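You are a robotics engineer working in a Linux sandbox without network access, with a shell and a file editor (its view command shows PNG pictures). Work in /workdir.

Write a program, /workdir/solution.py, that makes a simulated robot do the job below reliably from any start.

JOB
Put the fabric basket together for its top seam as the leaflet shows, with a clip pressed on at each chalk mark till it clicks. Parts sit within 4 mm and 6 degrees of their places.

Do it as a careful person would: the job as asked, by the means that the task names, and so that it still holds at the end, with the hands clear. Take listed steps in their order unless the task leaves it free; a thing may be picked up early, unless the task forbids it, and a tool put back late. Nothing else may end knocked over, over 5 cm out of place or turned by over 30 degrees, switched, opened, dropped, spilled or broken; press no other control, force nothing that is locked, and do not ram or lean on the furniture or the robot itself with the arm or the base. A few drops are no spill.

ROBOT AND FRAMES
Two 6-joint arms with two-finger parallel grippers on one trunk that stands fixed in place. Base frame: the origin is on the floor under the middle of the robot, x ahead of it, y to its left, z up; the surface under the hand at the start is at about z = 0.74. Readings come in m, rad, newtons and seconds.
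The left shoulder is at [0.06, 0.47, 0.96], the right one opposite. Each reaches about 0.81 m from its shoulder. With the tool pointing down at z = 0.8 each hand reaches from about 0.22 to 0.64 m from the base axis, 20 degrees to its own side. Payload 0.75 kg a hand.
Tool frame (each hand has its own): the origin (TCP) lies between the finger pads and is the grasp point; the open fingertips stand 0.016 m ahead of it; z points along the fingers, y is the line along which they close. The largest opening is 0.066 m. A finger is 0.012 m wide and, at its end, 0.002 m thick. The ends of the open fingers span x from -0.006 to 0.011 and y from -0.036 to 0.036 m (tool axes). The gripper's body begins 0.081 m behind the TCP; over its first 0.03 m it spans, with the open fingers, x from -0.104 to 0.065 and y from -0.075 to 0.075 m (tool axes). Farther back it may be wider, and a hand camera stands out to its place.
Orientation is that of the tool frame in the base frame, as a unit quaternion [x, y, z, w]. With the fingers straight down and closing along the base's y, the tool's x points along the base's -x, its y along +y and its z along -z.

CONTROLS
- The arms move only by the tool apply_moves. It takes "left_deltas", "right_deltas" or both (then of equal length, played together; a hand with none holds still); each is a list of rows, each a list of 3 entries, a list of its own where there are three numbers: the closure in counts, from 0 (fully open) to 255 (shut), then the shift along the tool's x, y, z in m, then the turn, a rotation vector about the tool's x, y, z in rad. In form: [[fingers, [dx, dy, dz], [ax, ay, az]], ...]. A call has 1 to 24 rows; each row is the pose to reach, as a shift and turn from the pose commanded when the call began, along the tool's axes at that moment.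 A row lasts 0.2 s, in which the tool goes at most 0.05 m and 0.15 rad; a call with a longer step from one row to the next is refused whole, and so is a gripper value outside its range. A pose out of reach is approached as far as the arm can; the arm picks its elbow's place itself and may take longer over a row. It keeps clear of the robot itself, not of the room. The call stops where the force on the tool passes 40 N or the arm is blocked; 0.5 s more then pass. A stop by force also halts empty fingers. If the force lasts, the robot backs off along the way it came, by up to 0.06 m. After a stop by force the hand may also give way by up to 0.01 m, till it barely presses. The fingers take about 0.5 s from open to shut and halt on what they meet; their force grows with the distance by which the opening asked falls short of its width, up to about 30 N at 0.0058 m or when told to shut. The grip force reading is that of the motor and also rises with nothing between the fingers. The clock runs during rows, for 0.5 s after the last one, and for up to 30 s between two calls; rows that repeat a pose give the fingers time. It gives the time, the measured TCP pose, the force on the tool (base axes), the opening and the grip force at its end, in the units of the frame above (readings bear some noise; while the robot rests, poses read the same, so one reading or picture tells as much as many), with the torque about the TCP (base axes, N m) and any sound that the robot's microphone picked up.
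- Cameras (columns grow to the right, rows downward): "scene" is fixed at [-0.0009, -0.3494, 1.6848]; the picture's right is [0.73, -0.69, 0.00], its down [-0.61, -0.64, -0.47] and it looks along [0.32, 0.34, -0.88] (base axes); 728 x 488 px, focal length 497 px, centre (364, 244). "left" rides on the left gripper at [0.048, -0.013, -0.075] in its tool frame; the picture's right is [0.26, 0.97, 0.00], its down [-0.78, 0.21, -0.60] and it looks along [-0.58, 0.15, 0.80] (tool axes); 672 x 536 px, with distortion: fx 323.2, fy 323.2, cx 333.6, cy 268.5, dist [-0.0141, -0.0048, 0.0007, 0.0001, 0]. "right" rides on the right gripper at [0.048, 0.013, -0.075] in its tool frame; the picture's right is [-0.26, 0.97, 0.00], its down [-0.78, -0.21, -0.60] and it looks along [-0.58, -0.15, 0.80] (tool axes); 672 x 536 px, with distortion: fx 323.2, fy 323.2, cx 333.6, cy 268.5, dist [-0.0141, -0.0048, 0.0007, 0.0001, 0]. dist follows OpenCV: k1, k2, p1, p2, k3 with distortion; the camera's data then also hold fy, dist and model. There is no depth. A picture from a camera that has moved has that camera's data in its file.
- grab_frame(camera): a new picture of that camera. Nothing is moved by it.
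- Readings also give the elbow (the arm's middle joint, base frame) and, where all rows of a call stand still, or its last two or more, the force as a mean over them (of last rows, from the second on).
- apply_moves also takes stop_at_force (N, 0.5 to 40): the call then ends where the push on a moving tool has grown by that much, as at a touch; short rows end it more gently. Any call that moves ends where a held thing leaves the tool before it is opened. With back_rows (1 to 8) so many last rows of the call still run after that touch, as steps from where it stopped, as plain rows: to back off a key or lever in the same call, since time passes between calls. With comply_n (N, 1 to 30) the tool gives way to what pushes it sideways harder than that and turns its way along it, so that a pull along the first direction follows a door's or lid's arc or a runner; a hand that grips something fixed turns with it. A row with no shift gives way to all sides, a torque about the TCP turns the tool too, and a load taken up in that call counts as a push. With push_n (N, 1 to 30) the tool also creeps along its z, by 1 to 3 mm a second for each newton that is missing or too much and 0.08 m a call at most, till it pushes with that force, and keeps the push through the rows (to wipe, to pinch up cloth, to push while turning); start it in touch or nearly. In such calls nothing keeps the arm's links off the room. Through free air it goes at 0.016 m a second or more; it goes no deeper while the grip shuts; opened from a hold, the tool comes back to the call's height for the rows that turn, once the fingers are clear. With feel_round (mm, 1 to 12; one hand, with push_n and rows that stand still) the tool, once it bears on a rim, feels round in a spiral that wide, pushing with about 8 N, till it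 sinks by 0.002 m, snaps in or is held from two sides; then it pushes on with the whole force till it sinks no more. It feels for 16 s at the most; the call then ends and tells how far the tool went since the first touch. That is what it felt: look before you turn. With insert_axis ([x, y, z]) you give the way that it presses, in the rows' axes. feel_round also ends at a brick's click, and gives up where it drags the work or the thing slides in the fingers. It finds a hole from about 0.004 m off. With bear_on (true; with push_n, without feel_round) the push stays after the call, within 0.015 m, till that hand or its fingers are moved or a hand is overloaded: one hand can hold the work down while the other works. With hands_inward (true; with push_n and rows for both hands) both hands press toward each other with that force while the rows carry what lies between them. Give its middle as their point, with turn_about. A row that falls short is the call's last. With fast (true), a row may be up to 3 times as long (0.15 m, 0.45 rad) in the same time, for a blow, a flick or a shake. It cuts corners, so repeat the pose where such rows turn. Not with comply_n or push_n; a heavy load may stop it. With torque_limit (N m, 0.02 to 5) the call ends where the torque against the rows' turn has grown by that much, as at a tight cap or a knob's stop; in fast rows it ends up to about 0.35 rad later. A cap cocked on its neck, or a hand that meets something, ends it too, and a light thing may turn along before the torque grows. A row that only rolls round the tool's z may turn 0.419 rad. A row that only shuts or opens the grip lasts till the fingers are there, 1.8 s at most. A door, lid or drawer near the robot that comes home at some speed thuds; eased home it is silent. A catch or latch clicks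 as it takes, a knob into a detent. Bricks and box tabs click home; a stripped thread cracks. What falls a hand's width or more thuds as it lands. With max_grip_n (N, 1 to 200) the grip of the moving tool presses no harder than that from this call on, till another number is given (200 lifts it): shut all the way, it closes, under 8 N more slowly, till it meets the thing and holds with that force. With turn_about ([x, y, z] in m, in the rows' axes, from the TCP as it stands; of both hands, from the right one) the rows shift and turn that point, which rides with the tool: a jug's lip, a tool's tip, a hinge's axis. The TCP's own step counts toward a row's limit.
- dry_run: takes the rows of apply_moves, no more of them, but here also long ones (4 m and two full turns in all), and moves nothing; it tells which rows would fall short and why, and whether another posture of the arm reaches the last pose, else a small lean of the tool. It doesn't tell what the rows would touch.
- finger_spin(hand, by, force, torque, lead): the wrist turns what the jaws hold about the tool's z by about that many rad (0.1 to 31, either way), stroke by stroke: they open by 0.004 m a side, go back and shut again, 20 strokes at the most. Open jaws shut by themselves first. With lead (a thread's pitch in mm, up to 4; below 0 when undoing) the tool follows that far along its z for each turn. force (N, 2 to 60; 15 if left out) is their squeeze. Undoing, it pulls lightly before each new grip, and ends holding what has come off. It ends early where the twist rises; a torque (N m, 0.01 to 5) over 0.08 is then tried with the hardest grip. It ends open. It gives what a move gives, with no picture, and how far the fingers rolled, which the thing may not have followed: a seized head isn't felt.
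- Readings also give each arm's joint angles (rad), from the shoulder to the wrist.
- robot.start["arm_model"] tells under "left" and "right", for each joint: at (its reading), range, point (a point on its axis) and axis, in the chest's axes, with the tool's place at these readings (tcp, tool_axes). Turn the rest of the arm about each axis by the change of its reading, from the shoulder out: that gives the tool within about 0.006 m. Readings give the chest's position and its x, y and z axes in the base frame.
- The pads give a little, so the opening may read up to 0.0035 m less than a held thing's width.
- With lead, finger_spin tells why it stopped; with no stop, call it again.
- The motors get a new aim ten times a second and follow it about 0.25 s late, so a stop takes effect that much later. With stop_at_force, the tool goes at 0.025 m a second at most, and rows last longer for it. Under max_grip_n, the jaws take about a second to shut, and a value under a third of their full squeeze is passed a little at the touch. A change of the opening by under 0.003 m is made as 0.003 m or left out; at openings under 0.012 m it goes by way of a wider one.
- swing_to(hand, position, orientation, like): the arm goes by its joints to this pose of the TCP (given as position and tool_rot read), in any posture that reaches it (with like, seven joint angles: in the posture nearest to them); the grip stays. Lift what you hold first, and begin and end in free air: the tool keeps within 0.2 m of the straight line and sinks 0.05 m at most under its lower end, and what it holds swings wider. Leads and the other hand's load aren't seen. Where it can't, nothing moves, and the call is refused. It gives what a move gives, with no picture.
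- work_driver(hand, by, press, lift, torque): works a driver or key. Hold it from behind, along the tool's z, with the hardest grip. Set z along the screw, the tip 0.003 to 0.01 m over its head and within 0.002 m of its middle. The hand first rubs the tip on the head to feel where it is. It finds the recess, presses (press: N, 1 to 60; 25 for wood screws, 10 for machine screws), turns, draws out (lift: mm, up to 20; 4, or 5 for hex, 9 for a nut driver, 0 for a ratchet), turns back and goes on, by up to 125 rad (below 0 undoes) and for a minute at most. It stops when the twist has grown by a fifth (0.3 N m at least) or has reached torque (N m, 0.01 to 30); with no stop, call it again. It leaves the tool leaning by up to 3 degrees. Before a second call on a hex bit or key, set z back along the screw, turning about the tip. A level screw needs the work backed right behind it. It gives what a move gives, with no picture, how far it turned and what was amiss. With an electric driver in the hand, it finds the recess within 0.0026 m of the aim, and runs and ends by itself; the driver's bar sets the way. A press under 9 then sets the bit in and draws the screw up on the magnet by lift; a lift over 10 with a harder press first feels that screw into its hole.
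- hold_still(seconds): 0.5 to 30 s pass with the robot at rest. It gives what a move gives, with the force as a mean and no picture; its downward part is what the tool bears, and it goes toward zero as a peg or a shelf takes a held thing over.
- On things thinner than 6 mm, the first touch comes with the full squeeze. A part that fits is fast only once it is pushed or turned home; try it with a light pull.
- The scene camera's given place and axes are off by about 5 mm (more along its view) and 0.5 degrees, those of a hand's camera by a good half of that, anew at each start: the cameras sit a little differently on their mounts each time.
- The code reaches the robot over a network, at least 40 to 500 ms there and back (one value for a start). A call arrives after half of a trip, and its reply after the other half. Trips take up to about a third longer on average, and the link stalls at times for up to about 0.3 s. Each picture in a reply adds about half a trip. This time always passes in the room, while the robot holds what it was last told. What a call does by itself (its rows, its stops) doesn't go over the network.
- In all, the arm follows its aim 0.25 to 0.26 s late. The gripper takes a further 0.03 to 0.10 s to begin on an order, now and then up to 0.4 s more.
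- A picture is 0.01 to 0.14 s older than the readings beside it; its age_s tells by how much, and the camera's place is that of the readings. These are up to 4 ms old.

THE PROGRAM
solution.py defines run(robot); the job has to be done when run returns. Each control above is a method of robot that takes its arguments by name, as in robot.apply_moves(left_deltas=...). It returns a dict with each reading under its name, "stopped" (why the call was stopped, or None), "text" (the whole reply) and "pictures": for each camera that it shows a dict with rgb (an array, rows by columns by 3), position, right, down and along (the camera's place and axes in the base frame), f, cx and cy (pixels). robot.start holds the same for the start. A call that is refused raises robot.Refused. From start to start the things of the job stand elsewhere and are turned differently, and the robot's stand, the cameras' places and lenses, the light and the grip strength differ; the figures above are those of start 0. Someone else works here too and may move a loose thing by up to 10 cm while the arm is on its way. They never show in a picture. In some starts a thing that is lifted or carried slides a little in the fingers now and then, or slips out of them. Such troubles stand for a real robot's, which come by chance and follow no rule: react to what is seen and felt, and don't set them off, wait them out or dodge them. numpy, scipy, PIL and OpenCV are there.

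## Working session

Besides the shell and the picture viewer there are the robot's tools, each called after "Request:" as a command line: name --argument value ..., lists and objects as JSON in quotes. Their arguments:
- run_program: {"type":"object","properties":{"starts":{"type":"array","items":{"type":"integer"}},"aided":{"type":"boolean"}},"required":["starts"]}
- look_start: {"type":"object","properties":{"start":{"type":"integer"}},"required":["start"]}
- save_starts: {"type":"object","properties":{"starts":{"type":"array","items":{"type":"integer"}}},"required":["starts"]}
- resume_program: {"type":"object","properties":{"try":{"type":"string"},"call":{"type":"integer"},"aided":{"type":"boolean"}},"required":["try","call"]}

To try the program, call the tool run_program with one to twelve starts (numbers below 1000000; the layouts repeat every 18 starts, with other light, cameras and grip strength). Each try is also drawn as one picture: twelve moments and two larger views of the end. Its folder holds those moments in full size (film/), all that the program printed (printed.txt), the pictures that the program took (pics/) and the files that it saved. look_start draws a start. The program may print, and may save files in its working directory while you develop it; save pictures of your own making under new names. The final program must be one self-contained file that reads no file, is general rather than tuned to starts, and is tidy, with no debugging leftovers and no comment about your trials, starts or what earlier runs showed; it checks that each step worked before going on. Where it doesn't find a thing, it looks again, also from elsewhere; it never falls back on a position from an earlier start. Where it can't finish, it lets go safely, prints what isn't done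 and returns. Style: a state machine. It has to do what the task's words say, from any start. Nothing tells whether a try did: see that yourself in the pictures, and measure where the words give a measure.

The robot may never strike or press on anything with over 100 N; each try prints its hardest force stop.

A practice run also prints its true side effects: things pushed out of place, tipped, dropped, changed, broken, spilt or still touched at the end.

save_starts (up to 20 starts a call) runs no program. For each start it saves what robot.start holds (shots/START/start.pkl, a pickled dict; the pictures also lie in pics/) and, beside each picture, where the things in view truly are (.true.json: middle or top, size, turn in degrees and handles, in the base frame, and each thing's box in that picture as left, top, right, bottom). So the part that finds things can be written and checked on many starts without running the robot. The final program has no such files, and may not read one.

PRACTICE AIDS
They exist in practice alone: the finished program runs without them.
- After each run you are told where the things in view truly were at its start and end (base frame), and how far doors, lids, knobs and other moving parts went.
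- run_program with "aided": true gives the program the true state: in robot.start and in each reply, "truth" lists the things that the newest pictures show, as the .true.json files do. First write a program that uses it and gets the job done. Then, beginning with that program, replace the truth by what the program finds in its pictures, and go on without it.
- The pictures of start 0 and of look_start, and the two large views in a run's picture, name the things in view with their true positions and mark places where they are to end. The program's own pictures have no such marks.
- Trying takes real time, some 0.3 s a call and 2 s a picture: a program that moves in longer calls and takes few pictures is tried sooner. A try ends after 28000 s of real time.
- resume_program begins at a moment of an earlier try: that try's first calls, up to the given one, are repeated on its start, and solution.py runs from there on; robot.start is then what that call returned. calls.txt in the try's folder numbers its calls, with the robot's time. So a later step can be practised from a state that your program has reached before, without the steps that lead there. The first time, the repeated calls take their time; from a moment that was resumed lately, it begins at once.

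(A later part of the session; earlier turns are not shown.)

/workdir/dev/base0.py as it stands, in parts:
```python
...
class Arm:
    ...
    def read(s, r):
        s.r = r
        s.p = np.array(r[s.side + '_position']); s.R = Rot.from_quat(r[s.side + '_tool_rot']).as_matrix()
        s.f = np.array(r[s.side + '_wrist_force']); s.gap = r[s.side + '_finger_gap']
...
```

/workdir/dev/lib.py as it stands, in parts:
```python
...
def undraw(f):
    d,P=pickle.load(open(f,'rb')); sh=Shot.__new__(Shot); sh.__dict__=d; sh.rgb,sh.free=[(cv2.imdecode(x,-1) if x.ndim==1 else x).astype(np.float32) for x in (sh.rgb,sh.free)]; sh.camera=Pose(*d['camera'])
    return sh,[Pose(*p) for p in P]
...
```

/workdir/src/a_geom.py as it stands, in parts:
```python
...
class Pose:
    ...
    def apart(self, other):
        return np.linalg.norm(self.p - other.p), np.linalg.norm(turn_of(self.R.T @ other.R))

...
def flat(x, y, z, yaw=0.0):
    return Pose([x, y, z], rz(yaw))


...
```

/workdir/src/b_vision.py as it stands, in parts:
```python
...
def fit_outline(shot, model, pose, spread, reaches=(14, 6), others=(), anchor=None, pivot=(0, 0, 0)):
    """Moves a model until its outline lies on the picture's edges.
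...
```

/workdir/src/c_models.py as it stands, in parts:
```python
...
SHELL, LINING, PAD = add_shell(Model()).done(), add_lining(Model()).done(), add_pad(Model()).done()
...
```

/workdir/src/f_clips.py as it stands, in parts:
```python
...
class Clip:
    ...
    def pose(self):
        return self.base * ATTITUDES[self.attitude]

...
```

```bash
cd /workdir && sed -n 481,973p src/g_job.py
```

```text
            raise Blocked('the basket is not set down')
        arm.fingers(0.036)
        self.withdraw(arm)
        self.place['shell'] = upright(target, TABLE) * (HALF_TURN if target.R[0, 0] < 0 else Pose())
        self.scene.on_bench = True
        self.calibrate(arm, BASKET_PART, ((0.24, 0, 25), (0.22, 80, 25), (0.22, -80, 25)))
        return self.next_step()

    # ------------------------------------------------------------ states: stiffeners and handles

    def sheet_plans(self, sheet, pose, basket, leeway):
        """Grips from which the camera sees the sheet's leading corner, with its way round in the wall; best first."""
        arm, options = self.right, []
        obstacles = [(SIDE_WALL, flat(*self.place['rack'].p))]
        for tilt, extra in product((0, 10, 20, 28, 35), (0, 0.0008)):
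            lead = 0.036 + (0.0018 + extra) * tilt * (sheet.height + 0.085) / 0.177
            along = max(sheet.length / 2 - lead, -0.022 if sheet.model is HANDLE else 0.02 - sheet.length / 2)
            hold = pinch([along, 0, sheet.height - 0.003 - 10 * along ** 2 * (sheet.model is HANDLE)], 0, rad(tilt))
            for start, wall in product((pose, pose * HALF_TURN), (sheet.wall, sheet.wall * HALF_TURN)):
                end = basket * wall * Pose([0, 0, RIM]) * hold
                room = arm.leeway(start * hold, (start * hold).shifted(0, 0, 0.035), end.shifted(0, 0, 0.03),
                                  end.shifted(0, 0, max(0.02 - sheet.height, sheet.level - RIM)))
                if room > leeway and clearance(end, AJAR, obstacles) > 0:
                    options.append((min(room, 0.18) - (0.003 + extra) * tilt, start, hold, wall))
        return [option[1:] for option in sorted(options, key=lambda option: -option[0])]

    def take_sheet(self):
        arm, sheet = self.right, self.scene.sheets[0]
        arm.fingers(OPEN)
        if self.setbacks:
            self.locate(arm, RACK_PART, 0.3)
        middle = (self.place['rack'] * sheet.in_rack)([0, 0, 0.6 * sheet.height])
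        shot = arm.look_at(middle, 0.23, 20 * (self.setbacks % 3), 35)
        rack = fit_outline(shot, RACK, self.place['rack'], (0.004, 0.004, 0.002, 0.006, 0.006, 0.02), (12, 5),
                           self.scene.waiting())
        log('  rack', f'{rack.share:.2f}', rack.count, pv(self.place['rack'].inv() * rack.pose))  #D
        self.place['rack'] = upright(rack.pose, TABLE)
        slot = rack.pose * sheet.in_rack
        fit = fit_outline(shot, sheet.model, slot, (0.006, 0.001, 0.001, 0.03, 0.005, 0.006), (16, 6),
                          self.scene.waiting()[1:] + [(RACK, rack.pose)], pivot=(0, 0, 0.01))
        log('  sheet', f'{fit.share:.2f}', fit.count, pv(slot.inv() * fit.pose))  #D
        draw(shot, [rack, fit], 'sheet')  #D
        if rack.share < 0.45 or fit.share < 0.45:
            raise Setback(f'the {sheet.name} is not in its slot')
        pose = upright(slot * Pose(slot.inv()(fit.pose([0, 0, 0.01])) * [1, 0.5, 0]))
        plans = self.sheet_plans(sheet, pose, self.place['shell'], -0.04)
        if not plans:
            raise Blocked(f'the {sheet.name} is out of reach')
        pose, hold, self.target = plans[0]
        arm.fingers(0.03)
        arm.travel(arm.raised(pose * hold, (pose * hold).p[2] + 0.04))
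        self.grasp(arm, sheet.model, pose, hold, 0.002)
        got = arm.held.inv()
        arm.held = Pose(got.p * [1, 0, 1], ry(turn_of(got.R @ hold.R.T)[1]) @ hold.R).inv()
        arm.rise(0.035, 0.006)
        log('      lifted', (arm.now.p - arm.goal.p) * 1000, arm.force)  #D
        return 'put_sheet'

    def see_gap(self, shot):
        """Refits the basket to the part of its rim where the held sheet's leading corner goes."""
        arm, sheet = self.right, self.scene.sheets[0]
        spot = self.target([sheet.length / 2 - 0.0006 * slope(arm.held), 0, RIM])
        fit = match_rim(shot, self.place['shell'], spot, [(arm.load, arm.now * arm.held)])
        log('  gap', f'{fit.share:.2f}', fit.count, self.target.R.T @ (self.place['shell'].inv() * fit.pose).p * 1000)  #D
        draw(shot, [Fit(arm.now * arm.held), fit], 'over')  #D
        if fit.share > 0.6 and fit.count > 12:
            self.place['shell'] = fit.pose

    def over_gap(self, ahead, height, out=0.0, tilt=SHEET_TILT, sway=0.0):
        """The tool pose that has the held sheet's leading corner at a place over its gap, and its far end tilted up.

        It is tilted further if the arm can't reach otherwise.
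        """
        arm, sheet = self.right, self.scene.sheets[0]
        out += (0, 0, 0.0008, -0.0008)[self.setbacks % 4]
        corner = self.place['shell'] * self.target * flat(sheet.length / 2 + ahead, out, RIM + height, sway)
        tools = (corner * Pose(R=ry(tilt + more)) * sheet.corner.inv() * arm.held.inv()
                 for more in np.arange(0, 0.25, 0.01))
        return max(tools, key=lambda tool: min(arm.leeway(tool), -0.035))

    def off_gap(self):
        """How far the held sheet's leading corner lies to the side of where it should."""
        arm, corner = self.right, (self.right.held * self.scene.sheets[0].corner).p
        off = (self.over_gap(0, 0)(corner) - arm.now(corner)) @ (self.place['shell'] * self.target).R
        log('   miss', off * 1000)  #D
        return abs(off[1])

    def put_sheet(self):
        """Lines the tilted sheet's leading corner up over its gap."""
        arm, sheet = self.right, self.scene.sheets[0]

        def arrive(*where):
            across = np.diag([0.3, 1, 0.3]) @ (self.place['shell'] * self.target).R.T
            arm.arrive(self.over_gap(*where), (arm.held * sheet.corner).p, 0.0004, across, 0.018, 4)
            return arm.look()

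        arm.travel(self.over_gap(-0.003, 0.02, 0.04 * np.sign(self.target.inv().p[1])), 0.03)
        shot = arm.look()
        self.basket_in(shot, arm)
        self.see_held(arm, shot, SHEET_PLAY)
        shot = arrive(-0.003, 0.007, 0.011)
        self.see_held(arm, shot, SHEET_PLAY, 0.75)
        self.see_gap(shot)
        for _ in range(3):
            self.see_gap(arrive(-0.003, 0.003))
            if self.off_gap() < 0.0006:
                break
        return 'lower_sheet'

    def thread(self, ahead, sway):
        """Lowers the sheet by small steps till its far end is in the gap too; tells whether it has met nothing."""
        arm, sheet = self.right, self.scene.sheets[0]
        arm.line(self.over_gap(ahead, -0.005, sway=sway), step=0.0015)
        for depth in SHEET_TILT * sheet.length + np.array([0.001, 0.004, 0.007, 0.01]):
            arm.line(self.over_gap(ahead, -depth, sway=sway), step=0.0015)
            log('      step', ahead, sway, (arm.now.p - arm.goal.p) * 1000, arm.force)  #D
            if arm.now.p[2] - arm.goal.p[2] > 0.0012 and arm.force[2] > 5.8:
                return False
        return True

    def lower_sheet(self):
        """The sheet goes in by its leading corner and slides up to the rib there.

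        If its far end then meets the rim, it is tried a little to either side. At last it is set level.
        """
        arm, sheet = self.right, self.scene.sheets[0]
        arm.sink(arm.goal.shifted(0, 0, -0.008), step=0.0015)
        threaded = self.thread(0.002, 0) or any(self.thread(0.003, sway) for sway in (0.02, -0.02, 0.04, -0.04))
        shot = arm.look()
        self.see_gap(shot)
        need = 0.75 if sheet.model is HANDLE else 0
        if not threaded or self.see_held(arm, shot, SHEET_PLAY, need) > rad(2) or self.off_gap() > 0.003:
            raise Blocked(f'the {sheet.name} has missed its gap')
        depth = self.lowest(lambda d: self.over_gap(0, -d, tilt=0), np.arange(RIM - sheet.level - 0.002, 0, -0.001))
        with suppress(Blocked):
            arm.sink(self.over_gap(0, -0.012 - SHEET_TILT * sheet.length, tilt=0), self.over_gap(0, -depth, tilt=0),
                     step=0.004, stop_at_force=14)
        if sheet.model is not HANDLE:
            self.let_sink(arm)
        arm.fingers(AJAR)
        self.withdraw(arm)
        return 'check_sheet'

    def check_sheet(self):
        arm, sheet = self.right, self.scene.sheets[0]
        if sheet.model is HANDLE:
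            basket = self.place['shell']
            home = basket * sheet.home
            shot = arm.look_at(home([0, 0, 0.05]), 0.22, 0, 45)
            basket = self.basket_in(shot, arm).pose
            home = basket * sheet.home
            spread = (0.002, 0.0005, 0.004, 0.03, 0.05, 0.005)
            fit = max((fit_outline(shot, HANDLE, home.shifted(0, 0, z), spread, (14, 6), [(BASKET, basket)],
                                   pivot=(0, 0, 0.03)) for z in (0, 0.009, 0.018)), key=Fit.merit)
            log('  check', f'{fit.share:.2f}', fit.count, pv(home.inv() * fit.pose))  #D
            draw(shot, [fit], 'check')  #D
            if fit.share < 0.55:
                raise Setback('the handle is not seen in its place')
            tops = np.array([[-0.02, 0, 0.1], [0.02, 0, 0.1]])
            if (fit.pose(tops) - home(tops))[:, 2].max() > 0.0055 + 0.0005 * self.setbacks:
                self.tamp(fit.pose, home, tops)
                raise Setback('the handle sat too high')
        else: draw(arm.look(), [], 'after')  #D
        tell('stiff', 'handle', 'shell')  #D
        self.scene.fitted.append((sheet.model, sheet.home))
        self.scene.sheets.pop(0)
        self.scene.spots.clear()
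        return self.next_step()

    # ------------------------------------------------------------ states: clips

    def see_clips(self, point, distance, swing):
        """Looks at a part of the table and notes the loose clips there."""
        scene, shot = self.scene, self.right.look_at(point, distance, swing, 15, [PLATE])
        fast = [pose(CLIP_MIDDLE) for model, pose in scene.fittings(self.place['shell']) if model is CLIP]
        for spot in green_spots(shot):
            x, y, _ = self.place['rack'].inv()(spot)
            on_rim = any(np.linalg.norm(np.cross(p - shot.camera.p, unit(spot - shot.camera.p))) < 0.022 for p in fast)
            known = any(np.linalg.norm(spot - p) <= 0.018 for p in scene.spots)
            in_view = shot.sample(shot.free, shot.project(spot[None]))[0]
            if -0.25 < x < 0.17 and -0.43 < y < 0.4 and in_view and not on_rim and not known:
                scene.spots.append(spot)
        log('  spots', np.round(np.array(scene.spots).reshape(-1, 3)[:, :2] * 1000).tolist())  #D
        draw(shot, [], 'spots')  #D

    def find_clips(self):
        scene, rack = self.scene, self.place['rack']
        self.park(self.left)
        self.right.fingers(OPEN)
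        self.locate(self.right, RACK_PART, 0.3)
        scene.spots.clear()
        for x, y in CLIP_VIEWS:
            self.see_clips(rack([x, y, 0.02]), 0.28, 40 * (self.setbacks % 3))
        if not scene.spots and scene.on_bench:
            raise Setback('no loose clip is found')
        scene.spots.sort(key=lambda p: np.linalg.norm(p - self.place['shell'].p))
        return 'take_clip' if scene.on_bench else 'choose_bench'

    def way_to(self, tool, obstacles, spare=0.0):
        """The pose, set off or leant aside if need be, in which the fingers can close on a clip; none without room."""
        if abs(tool.R[2, 1]) > 0.2 or slope(tool) > 56 or self.right.leeway(tool, tool.shifted(0, 0, 0.03)) < 0.03:
            return None
        ways = (tool * Pose(FINGERTIP + [0, y, 0], rx(lean)) * Pose(-FINGERTIP)
                for lean in (0, 0.2, -0.2)[:3 if spare < 0 else 1] for y in (0, 0.003, -0.003))
        return next((w for w in ways if clearance(w, AJAR, obstacles) > spare and self.right.leeway(w) > 0), None)

    def seat_for(self, hold, obstacles, spare):
        """The next seat, the way round that suits a grip best; none for a grip that can't press the clip on."""
        if abs(hold.R[1, 1]) < 0.9 or slope(hold) > 28 or not self.scene.on_bench:
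            return None
        seats = [self.scene.seats[0] * flip for flip in FLIPS]
        tools = [self.place['shell'] * seat * hold for seat in seats]
        merits = [min(self.right.leeway(tool, tool.shifted(0, 0, 0.045)) / 10, clearance(tool, AJAR, obstacles) - spare)
                  for tool in tools]
        return seats[np.argmax(merits)] if max(merits) > 0 else None

    def free_places(self, near):
        """Places on the table and the rack where a clip can be put down, the best first."""
        rack, basket = self.place['rack'], self.place['shell']
        table = product(np.arange(-0.15, 0.06, 0.025), (0.19, 0.22, 0.25, -0.185, -0.22, -0.26, -0.3), [0])
        lanes = [(x, y, z) for x, z in ((-0.18, 0), (-0.078, 0.008), (-0.02, 0.008))
                 for y in np.arange(-0.1, 0.13, 0.02)]

        def free(p):
            return (all(np.linalg.norm((p - q)[:2]) > 0.04 for q in self.scene.spots if q is not near)
                    and all((np.abs(b.inv()(p)[:2]) > [0.18, 0.11]).any() for b in (basket, self.bench)))

        def cost(p):
            return np.linalg.norm((p - near)[:2]) + 20 * (p[2] - TABLE) + 3 * max(0, rack.p[0] - 0.12 - p[0])

        return sorted(filter(free, rack(list(table) + lanes)), key=cost)

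    def rest_finder(self, obstacles, near):
        """A function that gives, for a grip and a stage, a pose in which the clip can be put down and taken on."""
        places, leeway = self.free_places(near), self.right.leeway
        has_way = lru_cache(None)(lambda tool: self.way_to(tool, obstacles))

        @lru_cache(None)
        def berths(stage, place):
            poses = [flat(*places[place], yaw) * ATTITUDES[STAGES[stage][0]] for yaw in rad(np.arange(0, 360, 15))]
            pairs = [(pose, pose * grip) for pose, grip in product(poses, onward_grips(stage))]
            return [(pose, onward) for pose, onward in pairs if leeway(onward) > 0.1]

        def rest_for(hold, stage):
            flips = [flip for flip in FLIPS if can_rest(ATTITUDES[STAGES[stage][0]] * flip, hold)]
            for place in range(len(places) if flips else 0):
                options = [(leeway(pose * flip * hold, onward), pose * flip, onward)
                           for pose, onward in berths(stage, place) for flip in flips]
                for room, pose, onward in sorted(options, key=lambda option: -option[0]):
                    if room > 0.1 and has_way(onward) and self.way_to(pose * hold, obstacles):
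                        return pose
            return None

        return rest_for

    def clip_plan(self, pose, spot):
        """The grip that brings a loose clip nearest to being pressed on, and the pose from which the fingers close.

        A tight grip is put up with if it saves a stage, and the more readily once a clip has been put down.
        """
        arm, obstacles, plans = self.right, self.scene.obstacles(self.right, spot), {}
        rest_for = self.rest_finder(obstacles, spot)

        def cost(plan):
            hold, way = plan
            repeats = sum((np.array(tool.apart(pose * hold)) < [0.02, 0.4]).all() for tool in self.tried)
            return (max(slope(pose * hold), slope(hold) - 7) + 100 * max(0, 0.15 - arm.leeway(pose * hold))
                    + np.dot([4000, 200], hold.apart(way)) + 15 * repeats)

        for spare in (0, -0.003):
            ways = [(hold, self.way_to(pose * hold, obstacles, spare)) for hold in CLIP_GRIPS]
            plans[spare] = sorted(((hold, pose.inv() * way) for hold, way in ways if way), key=cost)

        def serves(hold, stage, spare):
            if stage < 0:
                return slope(hold) < 21 and self.seat_for(hold, obstacles, 0.003 + spare)
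            return rest_for(hold, stage)

        tight = 500 if self.effort < 4 else 150
        for stage, spare in sorted(product(range(-1, len(STAGES)), plans), key=lambda x: x[0] - tight * x[1]):
            plan = next((p for p in plans[spare] if serves(p[0], stage, spare)), None)
            if plan:
                return plan
        raise Setback('there is no room to take this clip')

    def see_clip(self, spot):
        """Looks closely from two sides at the clip near a spot."""
        scene, rack = self.scene, self.place['rack']
        screens = [(BASKET_BULK, self.place['shell']), PLATE]
        shots = [self.right.look_at(spot, 0.15, swing + 30 * (self.setbacks % 3), 45, screens) for swing in (-40, 40)]
        nearest = [min(green_spots(shot), key=lambda p: np.linalg.norm(p - spot), default=UP) for shot in shots]
        centre = np.mean([spot] + 2 * [p for p in nearest if np.linalg.norm(p - spot) < 0.03], 0)
        clip = match_clip(shots, centre, rack, screens + [(RACK, rack)])
        for shot in shots: draw(shot, [], 'clip')  #D
        log('  clip', clip.attitude, pp(clip.base), f'{clip.share:.2f}', (centre - spot) * 1000)  #D
        if clip.share < 0.6:
            scene.spots.pop()
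            raise Setback('there is no clip at this spot')
        spot[:2] = clip.middle[:2]
        scene.spots[:] = [p for p in scene.spots if p is spot or np.linalg.norm(p - spot) > 0.018]
        return clip

    def take_clip(self):
        arm, scene = self.right, self.scene
        if not scene.spots:
            return 'find_clips'
        spot = scene.spots[0]
        scene.spots.append(scene.spots.pop(0))
        arm.fingers(OPEN)
        clip = self.see_clip(spot)
        hold, way = self.clip_plan(clip.pose, spot)
        log('  grip', pv(way), round(slope(clip.pose * hold)), round(slope(hold)))  #D
        self.tried.append(clip.pose * hold)
        above = (clip.pose * way).shifted(0, 0, 0.028)
        arm.fingers(AJAR)
        arm.travel(above.shifted(0, 0, 0.015))
        arm.arrive(above, FINGERTIP, 0.002, rise=0.015, tries=2)
        shot = arm.look()
        clip = pinpoint_clip(shot, clip, [(RACK, self.place['rack'])])
        log('  before', pp(clip.base), f'{clip.share:.2f}')  #D
        draw(shot, [], 'before')  #D
        if clip.share < 0.45:
            raise Setback('the clip is no longer there')
        width = 0.014 if abs(hold.R[0, 1]) > 0.9 else 0.012 if slope(hold) < 21 else 0.016
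        self.grasp(arm, CLIP, clip.pose, way, width, 0.022, 0.0015)
        self.hold = hold * Pose((arm.held * hold).inv().p * [1, 0, 1])
        self.planned, arm.held = hold, self.hold.inv()
        scene.spots.pop()
        arm.rise(0.028, 0.006)
        return 'press_clip'

    def rest_clip(self):
        """Puts the clip down to grip it anew; at worst where it lay."""
        arm, rest_for = self.right, self.rest_finder(self.scene.obstacles(self.right), self.source.p)
        rests = (rest_for(self.planned, stage) for stage in range(len(STAGES)))
        target = next(filter(None, rests), self.source * arm.held)
        log('  rest', pp(target), round(slope(target * arm.held.inv())))  #D
        arm.travel(target.shifted(0, 0, 0.025) * arm.held.inv())
        self.note_fall(CLIP, target)
        arm.arrive(target.shifted(0, 0, 0.005) * arm.held.inv(), arm.held.p, 0.0015)
        arm.line(target.shifted(0, 0, -0.0005) * arm.held.inv(), step=0.0015)
        log('      down', (arm.now.p - arm.goal.p) * 1000, arm.force)  #D
        roomy = (gap for gap in (0.032, 0.029, AJAR) if clearance(arm.now, gap, [(RACK, self.place['rack'])]) > 0)
        arm.fingers(next(roomy, 0.023))
        if self.effort > 15:
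            self.scene.spots.append(self.scene.spots.pop(0))
        arm.rise(0.035, 0.006)
        return 'take_clip' if self.scene.on_bench else 'choose_bench'

    def press_clip(self):
        """Lines the clip up over its mark and presses till it clicks; a grip that doesn't serve is changed first."""
        arm, scene = self.right, self.scene
        seat = self.seat_for(arm.held.inv(), scene.obstacles(arm), -0.003)
        if not seat or self.failed == 'press_clip' and self.setbacks % 2 == 0:
            self.failed = None
            return 'rest_clip'

        def tool(height):
            return (self.place['shell'] * seat).shifted(0, 0, height) * arm.held.inv()

        arm.travel(tool(0.043))
        for slack in (1, 1, 1.2, 1.4, 1.6):
            shot = arm.look()
            fit = held_clip(shot, arm.now, self.hold.inv())
            log('  in hand', f'{fit.share:.2f}', fit.count, pv(self.hold * arm.now.inv() * fit.pose), 'tilt', round(np.degrees(fit.pose.tilt)), true_clip(fit.pose))  #D
            if fit.share < 0.5:
                draw(shot, [fit], 'lost')  #D
                raise Setback('the clip does not sit in the hand as it should')
            arm.held = arm.now.inv() * fit.pose
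            basket = self.basket_in(shot, arm)
            self.place['shell'] = match_marks(shot, basket.pose, scene.seats)
            log('  marks', (basket.pose.inv() * self.place['shell']).p[0] * 1000)  #D
            draw(shot, [fit, basket], 'over')  #D
            miss = (self.place['shell'] * seat).inv() * arm.now * arm.held
            log('   miss', pv(miss))  #D
            centred = (np.abs(miss.p - [0, 0, 0.023]) < slack * np.array([0.0013, 0.001, 0.003])).all()
            if centred and miss.apart(Pose())[1] < 0.04:
                break
            if miss.tilt > 0.25:
                return 'rest_clip'
            arm.arrive(tool(0.023), arm.held.p, 0.0008)
        else:
            raise Setback('the clip does not come over its mark')
        arm.heard = ''
        arm.sink(tool(0.012), step=0.003)
        for depth in (0.001, 0.003, 0.005):
            arm.line(tool(-depth), step=0.003)
            log('      down', (arm.now.p - arm.goal.p) * 1000, arm.force)  #D
            if arm.force[2] > 4.5:
                break
        if arm.now.p[2] - arm.goal.p[2] > 0.0075:
            raise Blocked('the clip does not go down over the wall')
        for force in (14, 21, 27):
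            arm.press(0.6 * force, 0.85 * force, force, force)
            log('      press', force, (arm.now.p - arm.goal.p) * 1000, arm.force, arm.heard)  #D
            if 'snap' in arm.heard:
                break
        arm.press(0.5 * force, 0.2 * force, 0)
        if 'snap' not in arm.heard:
            raise Setback('the clip has not clicked')
        scene.fitted.append((CLIP, scene.seats.pop(0)))
        arm.fingers(AJAR)
        arm.rise(0.035)
        return self.next_step()

    # ------------------------------------------------------------ states: setbacks and the end

    def recover(self):
        """Backs off and notes where a lost part fell; then the failed step is tried again, from its pick if need be."""
        for arm in self.scene.arms:
            if arm.load and not arm.holding:
                self.note_fall(arm.load, arm.now * arm.held)
            if not arm.holding:
                arm.fingers(max(AJAR, arm.gap))
            if arm.goal.p[2] < 1.0:
                arm.rise(0.03)
        if not any(arm.holding for arm in self.scene.arms) and self.failed in LOST:
            return LOST[self.failed]
        if self.failed == 'put_insert' and not self.astray and self.setbacks % 2 == 0:
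            self.put_back(self.left)
            return 'take_insert'
        self.failed = AGAIN.get(self.failed, self.failed)
        return 'find_basket' if self.failed in NEEDS_BASKET and (self.astray or self.setbacks % 3 == 0) else self.failed

    def put_back(self, arm):
        """Sets the load down where it was gripped."""
        arm.travel(arm.raised(self.source, self.source.p[2] + 0.04))
        with suppress(Blocked):
            arm.line(self.source, step=0.004, stop_at_force=12)
        arm.fingers(max(AJAR, arm.gap))
        self.withdraw(arm)

    def note_fall(self, model, pose):
        if model is CLIP:
            self.scene.spots.insert(0, np.r_[pose(CLIP_MIDDLE)[:2], TABLE + 0.021])
        for part in (LINING_PART, PAD_PART, BASKET_PART):
            if model is part.model:
                self.place[part.name] = upright(pose, part.level)

    def find_basket(self):
        self.park(self.left)
        self.locate(self.right, self.scene.basket, 0.3)
        if self.scene.inserts:
            self.place['shell'] = self.skew * self.place['shell']
            self.park(self.right)
        return self.failed

    def finish(self):
        for arm in self.scene.arms:
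            arm.fingers(OPEN)
            self.park(arm)
        tell('clip', 'shell')  #D

    def give_up(self):
        """Puts back what a hand still holds, and gets the hands clear."""
        print('Not done:', ', '.join(self.scene.undone()) or 'parking the hands')
        for arm in self.scene.arms:
            with suppress(Setback):
                if arm.holding:
                    self.put_back(arm)
            with suppress(Setback):
                arm.fingers(max(AJAR, arm.gap))
                self.withdraw(arm)
                self.park(arm)

    def advance(self, state):
        """Runs a state, and gives the next one."""
        self.effort += 1
        try:
            return getattr(self, state if self.setbacks < 9 and self.effort < 60 else 'give_up')()
        except Setback as trouble:
            print(f'Setback in {state}: {trouble}')
            log(f'SETBACK in {state}: {trouble}')  #D
            self.setbacks, self.astray = self.setbacks + 1, isinstance(trouble, Astray)
            if state not in ('recover', 'find_basket'):
                self.failed = state
            return 'recover'


# After a setback: the state to go back to with the part still in the hand, and the one if it has been lost.
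AGAIN = {'lower_lining': 'put_insert', 'lower_pad': 'put_insert', 'lower_sheet': 'put_sheet'}
LOST = {'put_insert': 'take_insert', 'lower_lining': 'check_insert', 'lower_pad': 'check_insert',
        'put_basket': 'take_basket', 'put_sheet': 'take_sheet', 'lower_sheet': 'check_sheet',
        'rest_clip': 'take_clip', 'press_clip': 'take_clip'}
NEEDS_BASKET = ('put_insert', 'put_sheet', 'check_sheet', 'press_clip')


def run(robot):
    job, state = Job(robot), 'survey'
    job, state = dev_job(robot)  #D
    while state:
        checkpoint(job, state)  #D
        state = job.advance(state)
```

```bash
cd /workdir && cat dev/t_bleach.py; echo ------; cat dev/t_bleach2.py; echo -----; cat dev/lib.py; echo ----; cat dev/mk.py; ls dev | head -100; ls runs | tail -40
```

```text
exec(open('/workdir/dev/lib.py').read())
def find(shot, part, guess, aim, calibrated=True):
    spread = (0.01, 0.01, 0.004, 0.015, 0.015, 0.06) if calibrated else (0.02, 0.02, 0.015, 0.05, 0.05, 0.1)
    ff = lambda p: fit_outline(shot, part.model, p, spread, (25, 12, 5))
    fit = ff(guess)
    if fit.share < part.need or fit.count <= 90:
        boxes = search_box(shot, part.colour, part.size, part.level, aim)
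        starts = [p * flat(0, 0, 0, a) for p in boxes for a in (0, -0.15, 0.15)]
        fit = max([fit] + [ff(p) for p in starts], key=lambda f: f.share * (f.count > 90))
    return fit
if __name__=='__main__':
    fs=sorted(glob.glob('runs/058_start6443/d*_shell.pkl'))[:8]
    T=flat(0.4788,0.0609,0.7386,rad(94.8))
    for BLEACH,NEUTRAL in ((0,0),(0.7,0),(0.7,1),(0.7,2),(1,1.5)):
        out=[]
        for f in fs:
            sh,P=undraw(f); sh.maps={}
            g=flat(0.45,0.05,TABLE)
            a=find(sh,SHELL_PART,g,g.p); b=fit_outline(sh,SHELL,T,(0.01, 0.01, 0.004, 0.015, 0.015, 0.06),(25,12,5))
            out.append(f"{a.share:.2f}{'*' if np.linalg.norm((a.pose.p-T.p)[:2])<0.012 and abs(wrap(a.pose.yaw-T.yaw,np.pi))<0.1 else ' '}/{b.share:.2f}")
        print(BLEACH,NEUTRAL,' '.join(out),flush=True)
------
exec(open('/workdir/dev/t_bleach.py').read().split("if __name__")[0])
fs=sorted(glob.glob('runs/058_start6443/d*_shell.pkl'))[:8]
T=flat(0.4788,0.0609,0.7386,rad(94.8))
shots=[undraw(f)[0] for f in fs]
def show(name, colour, size, level):
    out=[]
    for sh in shots:
        sh.maps={}
        bs=search_box(sh,colour,size,level,np.array([0.45,0.05,0.74]))
        e=[(np.linalg.norm((b.p-T.p)[:2])*1000, np.degrees(abs(wrap(b.yaw-T.yaw,np.pi)))) for b in bs]
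        k=int(np.argmin([a+1.5*b for a,b in e])); out.append(f"{k}:{e[k][0]:3.0f}/{e[k][1]:2.0f}")
    print(f'{name:12}',' '.join(out),flush=True)
for NEUTRAL in (0.5,0.7,1.0): show(f'sunlit{NEUTRAL}','sunlit red',(0.19,0.14,0.1),TABLE)
show('deep','deep red',(0.19,0.14,0.1),TABLE)
show('red','red',(0.19,0.14,0.1),TABLE)
show('pink','pink',(0.19,0.14,0.1),TABLE)
show('mouth','deep red',(0.19,0.14,0.001),TABLE+0.1)
show('mouthred','red',(0.19,0.14,0.001),TABLE+0.1)
show('mouthpink','pink',(0.19,0.14,0.001),TABLE+0.1)
ims=[cv2.cvtColor((255*sh.colour('sunlit red')*sh.free).astype(np.uint8),cv2.COLOR_GRAY2BGR) for sh in shots]
tile(ims,cols=4,size=(320,256),rot=False)
-----
import json, glob, pickle, sys, os, time
for _f in sorted(glob.glob('/workdir/src/*.py')): exec(compile(open(_f).read(), _f, 'exec'))
np.set_printoptions(precision=2, suppress=True, linewidth=220)
sys.path.insert(0,'/workdir/dev')
from mont import mont
def load(f):
    p = json.load(open(f.replace('.png', '.json'))); p['rgb'] = cv2.imread(f)[:, :, ::-1].copy(); return p
def draw(shot, fit, k=2, crop=True, pad=25):
    im = cv2.resize(shot.rgb[:, :, ::-1].astype(np.uint8), None, fx=k, fy=k, interpolation=cv2.INTER_CUBIC)
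    fits = fit if isinstance(fit, list) else [fit]; allp=[]
    for f in fits:
        if not hasattr(f, 'debug'): continue
        now, goal, good = f.debug[:3]; allp.append(now)
        for a, g in zip(now, good):
            cv2.circle(im, tuple(((a + 0.5) * k * 16 - 8).astype(int).tolist()), 18, (0, 255, 0) if g else (255, 0, 255), -1, cv2.LINE_AA, 4)
    if crop and allp:
        now=np.vstack(allp); lo = np.maximum((now.min(0) - pad) * k, 0).astype(int); hi = ((now.max(0) + pad) * k).astype(int)
        im = im[lo[1]:hi[1], lo[0]:hi[0]]
    return im
def tile(ims, out='/workdir/v/a.png', cols=3, size=(620,500), rot=True):
    o=[]
    for i in ims:
        s=min(size[0]/i.shape[1],size[1]/i.shape[0]); o.append(cv2.resize(i,None,fx=s,fy=s,interpolation=cv2.INTER_AREA if s<1 else cv2.INTER_CUBIC))
    mont(o,out,cols,1.0,rot)
def things(s):
    T={}
    for c in ['scene','left','right']:
        for t in json.load(open(f'/workdir/shots/{s}/pics/000_{c}.true.json'))['things']: T[(t['name'],tuple(t['centre']))]=t
    return list(T.values())
def true_pose(t): return flat(t['centre'][0],t['centre'][1],t['foot_top_z'][0],rad(t['yaw']))
def pp(T): return f"{T.p*1000} yaw {np.degrees(T.yaw):.1f} lean {np.degrees(T.R[:2,2])}"
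def mounted(f, side, mt, gap=0.066):
    p=load(f); sh=Shot(p); tool=sh.camera*camera_mount(side).inv(); sh.camera=tool*mt; hide_fingers(sh,tool,gap); return sh
def best_fit(shot,model,T,prior=(0.015,)*3+(0.04,)*3,others=()):
    return fit_outline(shot,model,T,prior,(30,14,6),others=others)
def refine(make,x,steps,shots,its=3):
    x=np.array(x,float)
    def cost(x,keep=False):
        m=make(*x); c=[]
        for s in shots:
            f=fit_outline(s[0],m,s[1],(0.03,)*3+(0.1,)*3,reaches=())
            c.append(np.mean(np.minimum(f.debug[4]**2,2.5)))
            if keep: s[1]=f.pose
        return np.mean(c)
    cost(x,True); c0=cost(x,True); print(c0)
    for it in range(its):
        for i,st in enumerate(steps):
            if not st: continue
            e=np.eye(len(x))[i]*st; a,b=cost(x-e),cost(x+e); cur=a+b-2*c0
            t=np.clip((a-b)/(2*cur),-2,2) if cur>0 else np.sign(a-b)
            c=cost(x+t*e)
            if c<c0: x=x+t*e; c0=c
        c0=cost(x,True); print(x,c0,flush=True)
    return x
def undraw(f):
    d,P=pickle.load(open(f,'rb')); sh=Shot.__new__(Shot); sh.__dict__=d; sh.rgb,sh.free=[(cv2.imdecode(x,-1) if x.ndim==1 else x).astype(np.float32) for x in (sh.rgb,sh.free)]; sh.camera=Pose(*d['camera'])
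    return sh,[Pose(*p) for p in P]
def rectify(shot,T,xr,yr,z,k=16,plane='xy',grid=5):
    xs=np.arange(xr[0],xr[1],1/k); ys=np.arange(yr[1],yr[0],-1/k); X,Y=np.meshgrid(xs,ys); Z=np.full_like(X,z)
    P=np.stack({'xy':[X,Y,Z],'xz':[X,Z,Y],'yz':[Z,X,Y]}[plane],-1)/1000
    at=shot.project(T(P)).astype(np.float32)
    im=cv2.remap(shot.rgb[:,:,::-1].astype(np.uint8),at,None,cv2.INTER_CUBIC); im=((im/255.)**0.75*255).astype(np.uint8)
    for x in range(int(np.ceil(xr[0])),int(xr[1])):
        u=int((x-xr[0])*k); cv2.line(im,(u,0),(u,12 if x%grid==0 else 5),(0,255,255))
        if x%grid==0: cv2.putText(im,str(x),(u-10,26),0,0.4,(0,255,255)); 
    for y in range(int(np.ceil(yr[0])),int(yr[1])):
        v=int((yr[1]-y)*k); cv2.line(im,(0,v),(12 if y%grid==0 else 5,v),(0,255,255))
        if y%grid==0: cv2.putText(im,str(y),(14,v+4),0,0.4,(0,255,255))
    for x in range(int(np.ceil(xr[0])),int(xr[1])):
        for y in range(int(np.ceil(yr[0])),int(yr[1])):
            if x%grid==0 and y%grid==0: cv2.circle(im,(int((x-xr[0])*k),int((yr[1]-y)*k)),1,(0,255,255),-1)
    return im

OFF={'right':rad([0,-0.24,0.82,-1.88,0.15,-1.91]),'left':rad([0,0.2,-0.3,-1.4,-1.24,-0.45])}
def calibrated(f,gap=0.066):
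    side='left' if 'left' in f else 'right'
    mt=Pose(*pickle.load(open('/workdir/dev/mount.pkl','rb'))[0,side])
    sh=Shot(load(f)); tool=sh.camera*camera_mount(side).inv(); tool=pose_at(side,joints_for(side,tool)+OFF[side]); sh.camera=tool*mt; hide_fingers(sh,tool,gap); return sh

def log(*a): print(*a)
def pv(T): return f"{T.p*1000} rot {np.degrees(turn_of(T.R))}"
def scatter(x,y,c=None,title='',size=(420,300),xr=None,yr=None):
    im=np.full((size[1],size[0],3),255,np.uint8); xr=xr or (min(x),max(x)); yr=yr or (min(y),max(y))
    f=lambda a,b:(int(30+(a-xr[0])/(xr[1]-xr[0]+1e-12)*(size[0]-40)),int(size[1]-20-(b-yr[0])/(yr[1]-yr[0]+1e-12)*(size[1]-40)))
    for r,ax in ((xr,0),(yr,1)):
        st=10**np.floor(np.log10((r[1]-r[0])/2.5+1e-12)); st*=[k for k in (1,2,5,10) if (r[1]-r[0])/(st*k)<9][0]
        for v in np.arange(np.ceil(r[0]/st)*st,r[1],st):
            a,b=(f(v,yr[0]),f(v,yr[1])) if ax==0 else (f(xr[0],v),f(xr[1],v)); cv2.line(im,a,b,(120,)*3 if abs(v)<1e-9 else (225,)*3); cv2.putText(im,f'{v:g}'[:6],(a[0]-8,a[1]+14) if ax==0 else (0,a[1]+4),0,0.35,(0,0,0))
    c=np.zeros(len(x)) if c is None else np.array(c,float); col=cv2.applyColorMap((255*(c-c.min())/(np.ptp(c)+1e-12)).astype(np.uint8)[:,None],cv2.COLORMAP_JET)[:,0]
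    for a,b,k in zip(x,y,col): cv2.circle(im,f(a,b),2,(k*0.85).tolist(),-1)
    cv2.putText(im,title,(40,14),0,0.45,(0,0,0)); return im
def load_job(run,call):
    src=open('/workdir/dev/xlib.py').read(); a=src.index('def thaw'); b=src.index('def checkpoint'); DEV={'robot':None}
    g=globals(); g['DEV']=DEV; exec(src[a:b],g)
    j,state=pickle.load(open(sorted(glob.glob(f'/workdir/runs/{run}/c{call:04d}_*.ck'))[0],'rb')); job=thaw(j[0])
    job.scene=object.__new__(Scene); job.scene.__dict__.update(thaw(j[1])); job.scene.arms=[job.left,job.right]; job.left.scene=job.right.scene=job.scene; job.place=job.scene.place
    return job
def pv(T): return f"{T.p*1000} rot {np.degrees(turn_of(T.R))}"
----
#!/usr/bin/env python3
"""mk.py [final] | [resume RUN CALL [STATE]] [extra.py]"""
import sys, glob, re, ast
a=sys.argv[1:]; src=''.join(open(f).read() for f in sorted(glob.glob('/workdir/src/*.py')))
if a[:1]==['final']:
    src=''.join(l for l in src.splitlines(True) if not l.rstrip().endswith('#D'))
else:
    src=src.replace("    job, state = Job(robot), 'survey'\n",'')
    src+=open('/workdir/dev/xlib.py').read()
    for f in a:
        if f.endswith('.py'): src+=open(f).read()
    a=[x for x in a if not x.endswith('.py')]
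    if a[:1]==['resume']:
        f=sorted(glob.glob(f'/workdir/runs/{a[1]}/c{int(a[2]):04d}_*.ck'))[0]; print(f)
        src+=f"\nRESUME=({open(f,'rb').read()!r},{int(a[2])},{(a[3] if len(a)>3 else None)!r})\n"
ast.parse(src); open('/workdir/solution.py','w').write(src); print(src.count('\n'),'lines')
a1.py
base0.py
c.sh
e90.py
e91.py
e92.py
e93.py
e94.py
e95.py
e96.py
e97.py
ed.py
ends.py
finger.pkl
fits.pkl
l.sh
lib.py
mk.py
mk.sh
mont.py
mount.pkl
names.py
src_ctx7
src_v1
t1.py
t10.py
t100.py
t101.py
t11.py
t12.py
t13.py
t14.py
t15.py
t16.py
t2.py
t20.py
t21.py
t22.py
t23.py
t24.py
t25.py
t26.py
t27.py
t3.py
t30.py
t31.py
t32.py
t33.py
t34.py
t35.py
t36.py
t37.py
t4.py
t40.py
t41.py
t42.py
t43.py
t44.py
t45.py
t46.py
t47.py
t48.py
t49.py
t5.py
t50.py
t51.py
t52.py
t53.py
t54.py
t55.py
t56.py
t57.py
t58.py
t59.py
t6.py
t60.py
t61.py
t62.py
t63.py
t64.py
t65.py
t66.py
t67.py
t68.py
t7.py
t70.py
t71.py
t72.py
t73.py
t74.py
t75.py
t76.py
t77.py
t78.py
t79.py
t8.py
t80.py
t81.py
t82.py
t83.py
049_start5146
049_start5165
049_start5189
049_start5208
051_start4142
052_start4142
054_start2
054_start290
054_start4142
055_start6012
055_start6031
055_start6050
055_start6069
055_start6088
055_start6107
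055_start6126
055_start6145
055_start6164
055_start6183
055_start6202
055_start6221
056_start6240
056_start6259
056_start6278
056_start6297
056_start6316
056_start6335
056_start6348
056_start6367
056_start6386
056_start6405
056_start6424
056_start6443
057_start6443
058_start6335
058_start6367
058_start6443
059_start6367
060_start6367
061_start6367
```

```bash
cd /workdir && cat > dev/t_reg.py <<'EOF'
exec(open('/workdir/dev/lib.py').read())
rng=np.random.default_rng(1)
res={}
for run in sorted(glob.glob('runs/049_start*'))+sorted(glob.glob('runs/047_start*')):
    for kind,model in (('shell',SHELL),('pad',PAD)):
        fs=sorted(glob.glob(run+f'/d*_{kind}.pkl'))
        fs=fs[1:3] if kind=='shell' else fs[:1]
        for f in fs:
            sh,P=undraw(f); sh.maps={}
            T=P[0]; g=T*flat(*rng.normal(0,0.004,2),0,rng.normal(0,0.03))
            o=[]
            for BLEACH in (0,0.7):
                o.append(fit_outline(sh,model,g,(0.01, 0.01, 0.004, 0.015, 0.015, 0.06),(25,12,5)))
            d=o[0].pose.apart(o[1].pose)
            print(f[5:],f'{o[0].share:.2f} {o[1].share:.2f} d {d[0]*1000:.2f} mm {np.degrees(d[1]):.2f} deg', f'toT {o[1].pose.apart(T)[0]*1000:.2f}',flush=True)
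EOF
timeout 550 python3 dev/t_reg.py
```

```text
049_start4142/d0028_shell.pkl 0.98 0.97 d 0.14 mm 0.06 deg toT 0.26
049_start4142/d0031_shell.pkl 0.92 0.92 d 0.00 mm 0.00 deg toT 0.02
049_start4142/d0065_pad.pkl 1.00 1.00 d 0.00 mm 0.00 deg toT 0.05
049_start5004/d0019_shell.pkl 0.94 1.00 d 0.01 mm 0.02 deg toT 0.03
049_start5004/d0021_shell.pkl 0.98 0.99 d 0.02 mm 0.01 deg toT 0.03
049_start5004/d0051_pad.pkl 0.99 0.99 d 0.00 mm 0.00 deg toT 0.02
049_start5025/d0014_shell.pkl 0.98 0.97 d 0.01 mm 0.01 deg toT 0.06
049_start5025/d0016_shell.pkl 0.99 0.99 d 0.01 mm 0.00 deg toT 0.00
049_start5025/d0046_pad.pkl 0.99 0.99 d 0.00 mm 0.00 deg toT 0.07
049_start5047/d0016_shell.pkl 1.00 1.00 d 0.00 mm 0.00 deg toT 0.02
049_start5047/d0018_shell.pkl 0.99 0.99 d 0.00 mm 0.00 deg toT 0.00
049_start5047/d0052_pad.pkl 1.00 1.00 d 0.00 mm 0.00 deg toT 0.02
049_start5068/d0014_shell.pkl 1.00 1.00 d 0.05 mm 0.02 deg toT 0.04
049_start5068/d0016_shell.pkl 0.99 0.98 d 0.03 mm 0.01 deg toT 0.03
049_start5068/d0046_pad.pkl 1.00 1.00 d 0.00 mm 0.00 deg toT 0.01
049_start5087/d0019_shell.pkl 0.97 1.00 d 0.02 mm 0.01 deg toT 0.03
049_start5087/d0021_shell.pkl 0.99 0.99 d 0.01 mm 0.00 deg toT 0.02
049_start5087/d0051_pad.pkl 0.99 0.99 d 0.00 mm 0.00 deg toT 0.02
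049_start5107/d0016_shell.pkl 0.94 1.00 d 0.06 mm 0.02 deg toT 0.05
049_start5107/d0018_shell.pkl 0.94 0.97 d 0.09 mm 0.04 deg toT 0.08
049_start5107/d0051_pad.pkl 1.00 1.00 d 0.00 mm 0.00 deg toT 0.02
049_start5127/d0015_shell.pkl 1.00 1.00 d 0.01 mm 0.00 deg toT 0.06
049_start5127/d0017_shell.pkl 0.93 0.93 d 0.02 mm 0.01 deg toT 0.03
049_start5127/d0048_pad.pkl 0.99 0.99 d 0.00 mm 0.00 deg toT 0.04
049_start5146/d0016_shell.pkl 0.93 0.94 d 0.01 mm 0.01 deg toT 0.03
049_start5146/d0018_shell.pkl 0.96 0.96 d 0.05 mm 0.02 deg toT 0.09
049_start5146/d0050_pad.pkl 1.00 1.00 d 0.00 mm 0.00 deg toT 0.06
049_start5165/d0017_shell.pkl 0.52 0.84 d 0.40 mm 0.23 deg toT 0.41
049_start5165/d0019_shell.pkl 0.92 1.00 d 0.03 mm 0.06 deg toT 0.01
049_start5165/d0056_pad.pkl 1.00 1.00 d 0.00 mm 0.01 deg toT 0.09
049_start5189/d0015_shell.pkl 0.92 0.92 d 0.01 mm 0.00 deg toT 0.01
049_start5189/d0018_shell.pkl 0.92 1.00 d 0.30 mm 0.10 deg toT 0.31
049_start5189/d0053_pad.pkl 1.00 1.00 d 0.00 mm 0.00 deg toT 0.10
049_start5208/d0015_shell.pkl 0.98 0.98 d 0.01 mm 0.00 deg toT 0.05
049_start5208/d0018_shell.pkl 0.87 0.99 d 0.29 mm 0.13 deg toT 0.26
049_start5208/d0053_pad.pkl 0.99 0.99 d 0.00 mm 0.00 deg toT 0.21
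047_start4000/d0015_shell.pkl 0.98 0.98 d 0.01 mm 0.00 deg toT 0.12
047_start4000/d0018_shell.pkl 0.98 0.98 d 0.00 mm 0.00 deg toT 0.01
047_start4000/d0052_pad.pkl 0.99 0.99 d 0.00 mm 0.00 deg toT 0.01
047_start4019/d0015_shell.pkl 0.95 0.96 d 0.05 mm 0.02 deg toT 0.15
047_start4019/d0018_shell.pkl 0.98 0.99 d 0.00 mm 0.00 deg toT 0.02
047_start4019/d0057_pad.pkl 0.99 0.99 d 0.00 mm 0.00 deg toT 0.18
047_start4038/d0015_shell.pkl 0.99 0.99 d 0.01 mm 0.00 deg toT 0.16
047_start4038/d0018_shell.pkl 1.00 1.00 d 0.01 mm 0.00 deg toT 0.06
047_start4038/d0051_pad.pkl 0.97 0.97 d 0.00 mm 0.00 deg toT 0.15
047_start4062/d0013_shell.pkl 0.93 0.96 d 0.34 mm 0.08 deg toT 0.39
047_start4062/d0016_shell.pkl 0.94 0.99 d 0.04 mm 0.02 deg toT 0.03
047_start4062/d0053_pad.pkl 1.00 1.00 d 0.00 mm 0.00 deg toT 0.01
047_start4082/d0017_shell.pkl 0.98 0.98 d 0.00 mm 0.00 deg toT 0.02
047_start4082/d0019_shell.pkl 0.98 0.98 d 0.00 mm 0.00 deg toT 0.01
047_start4082/d0050_pad.pkl 1.00 1.00 d 0.00 mm 0.00 deg toT 0.09
047_start4101/d0015_shell.pkl 0.99 0.99 d 0.04 mm 0.01 deg toT 0.04
047_start4101/d0017_shell.pkl 0.94 0.94 d 0.01 mm 0.00 deg toT 0.03
047_start4101/d0050_pad.pkl 0.99 0.99 d 0.00 mm 0.00 deg toT 0.09
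047_start4117/d0016_shell.pkl 0.95 1.00 d 0.06 mm 0.02 deg toT 0.06
047_start4117/d0018_shell.pkl 0.99 0.99 d 0.00 mm 0.00 deg toT 0.02
047_start4117/d0052_pad.pkl 1.00 1.00 d 0.00 mm 0.00 deg toT 0.03
047_start4123/d0013_shell.pkl 1.00 1.00 d 0.01 mm 0.00 deg toT 0.03
047_start4123/d0016_shell.pkl 0.99 0.99 d 0.00 mm 0.00 deg toT 0.01
047_start4123/d0054_pad.pkl 1.00 1.00 d 0.00 mm 0.00 deg toT 0.02
047_start4142/d0020_shell.pkl 0.90 0.90 d 0.00 mm 0.00 deg toT 0.02
047_start4142/d0022_shell.pkl 0.99 0.99 d 0.00 mm 0.00 deg toT 0.01
047_start4142/d0055_pad.pkl 0.99 0.99 d 0.00 mm 0.00 deg toT 0.00
047_start4166/d0014_shell.pkl 1.00 1.00 d 0.00 mm 0.00 deg toT 0.09
047_start4166/d0017_shell.pkl 0.91 0.91 d 0.01 mm 0.00 deg toT 0.01
047_start4166/d0054_pad.pkl 1.00 1.00 d 0.00 mm 0.00 deg toT 0.01
047_start4185/d0016_shell.pkl 0.85 0.84 d 0.29 mm 0.18 deg toT 0.17
047_start4185/d0018_shell.pkl 0.89 0.90 d 0.02 mm 0.02 deg toT 0.30
047_start4185/d0054_pad.pkl 0.99 0.99 d 0.00 mm 0.00 deg toT 0.04
047_start4210/d0015_shell.pkl 0.98 0.98 d 0.01 mm 0.01 deg toT 0.03
047_start4210/d0018_shell.pkl 0.89 0.89 d 0.00 mm 0.00 deg toT 0.02
047_start4210/d0060_pad.pkl 1.00 1.00 d 0.00 mm 0.00 deg toT 0.03
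```

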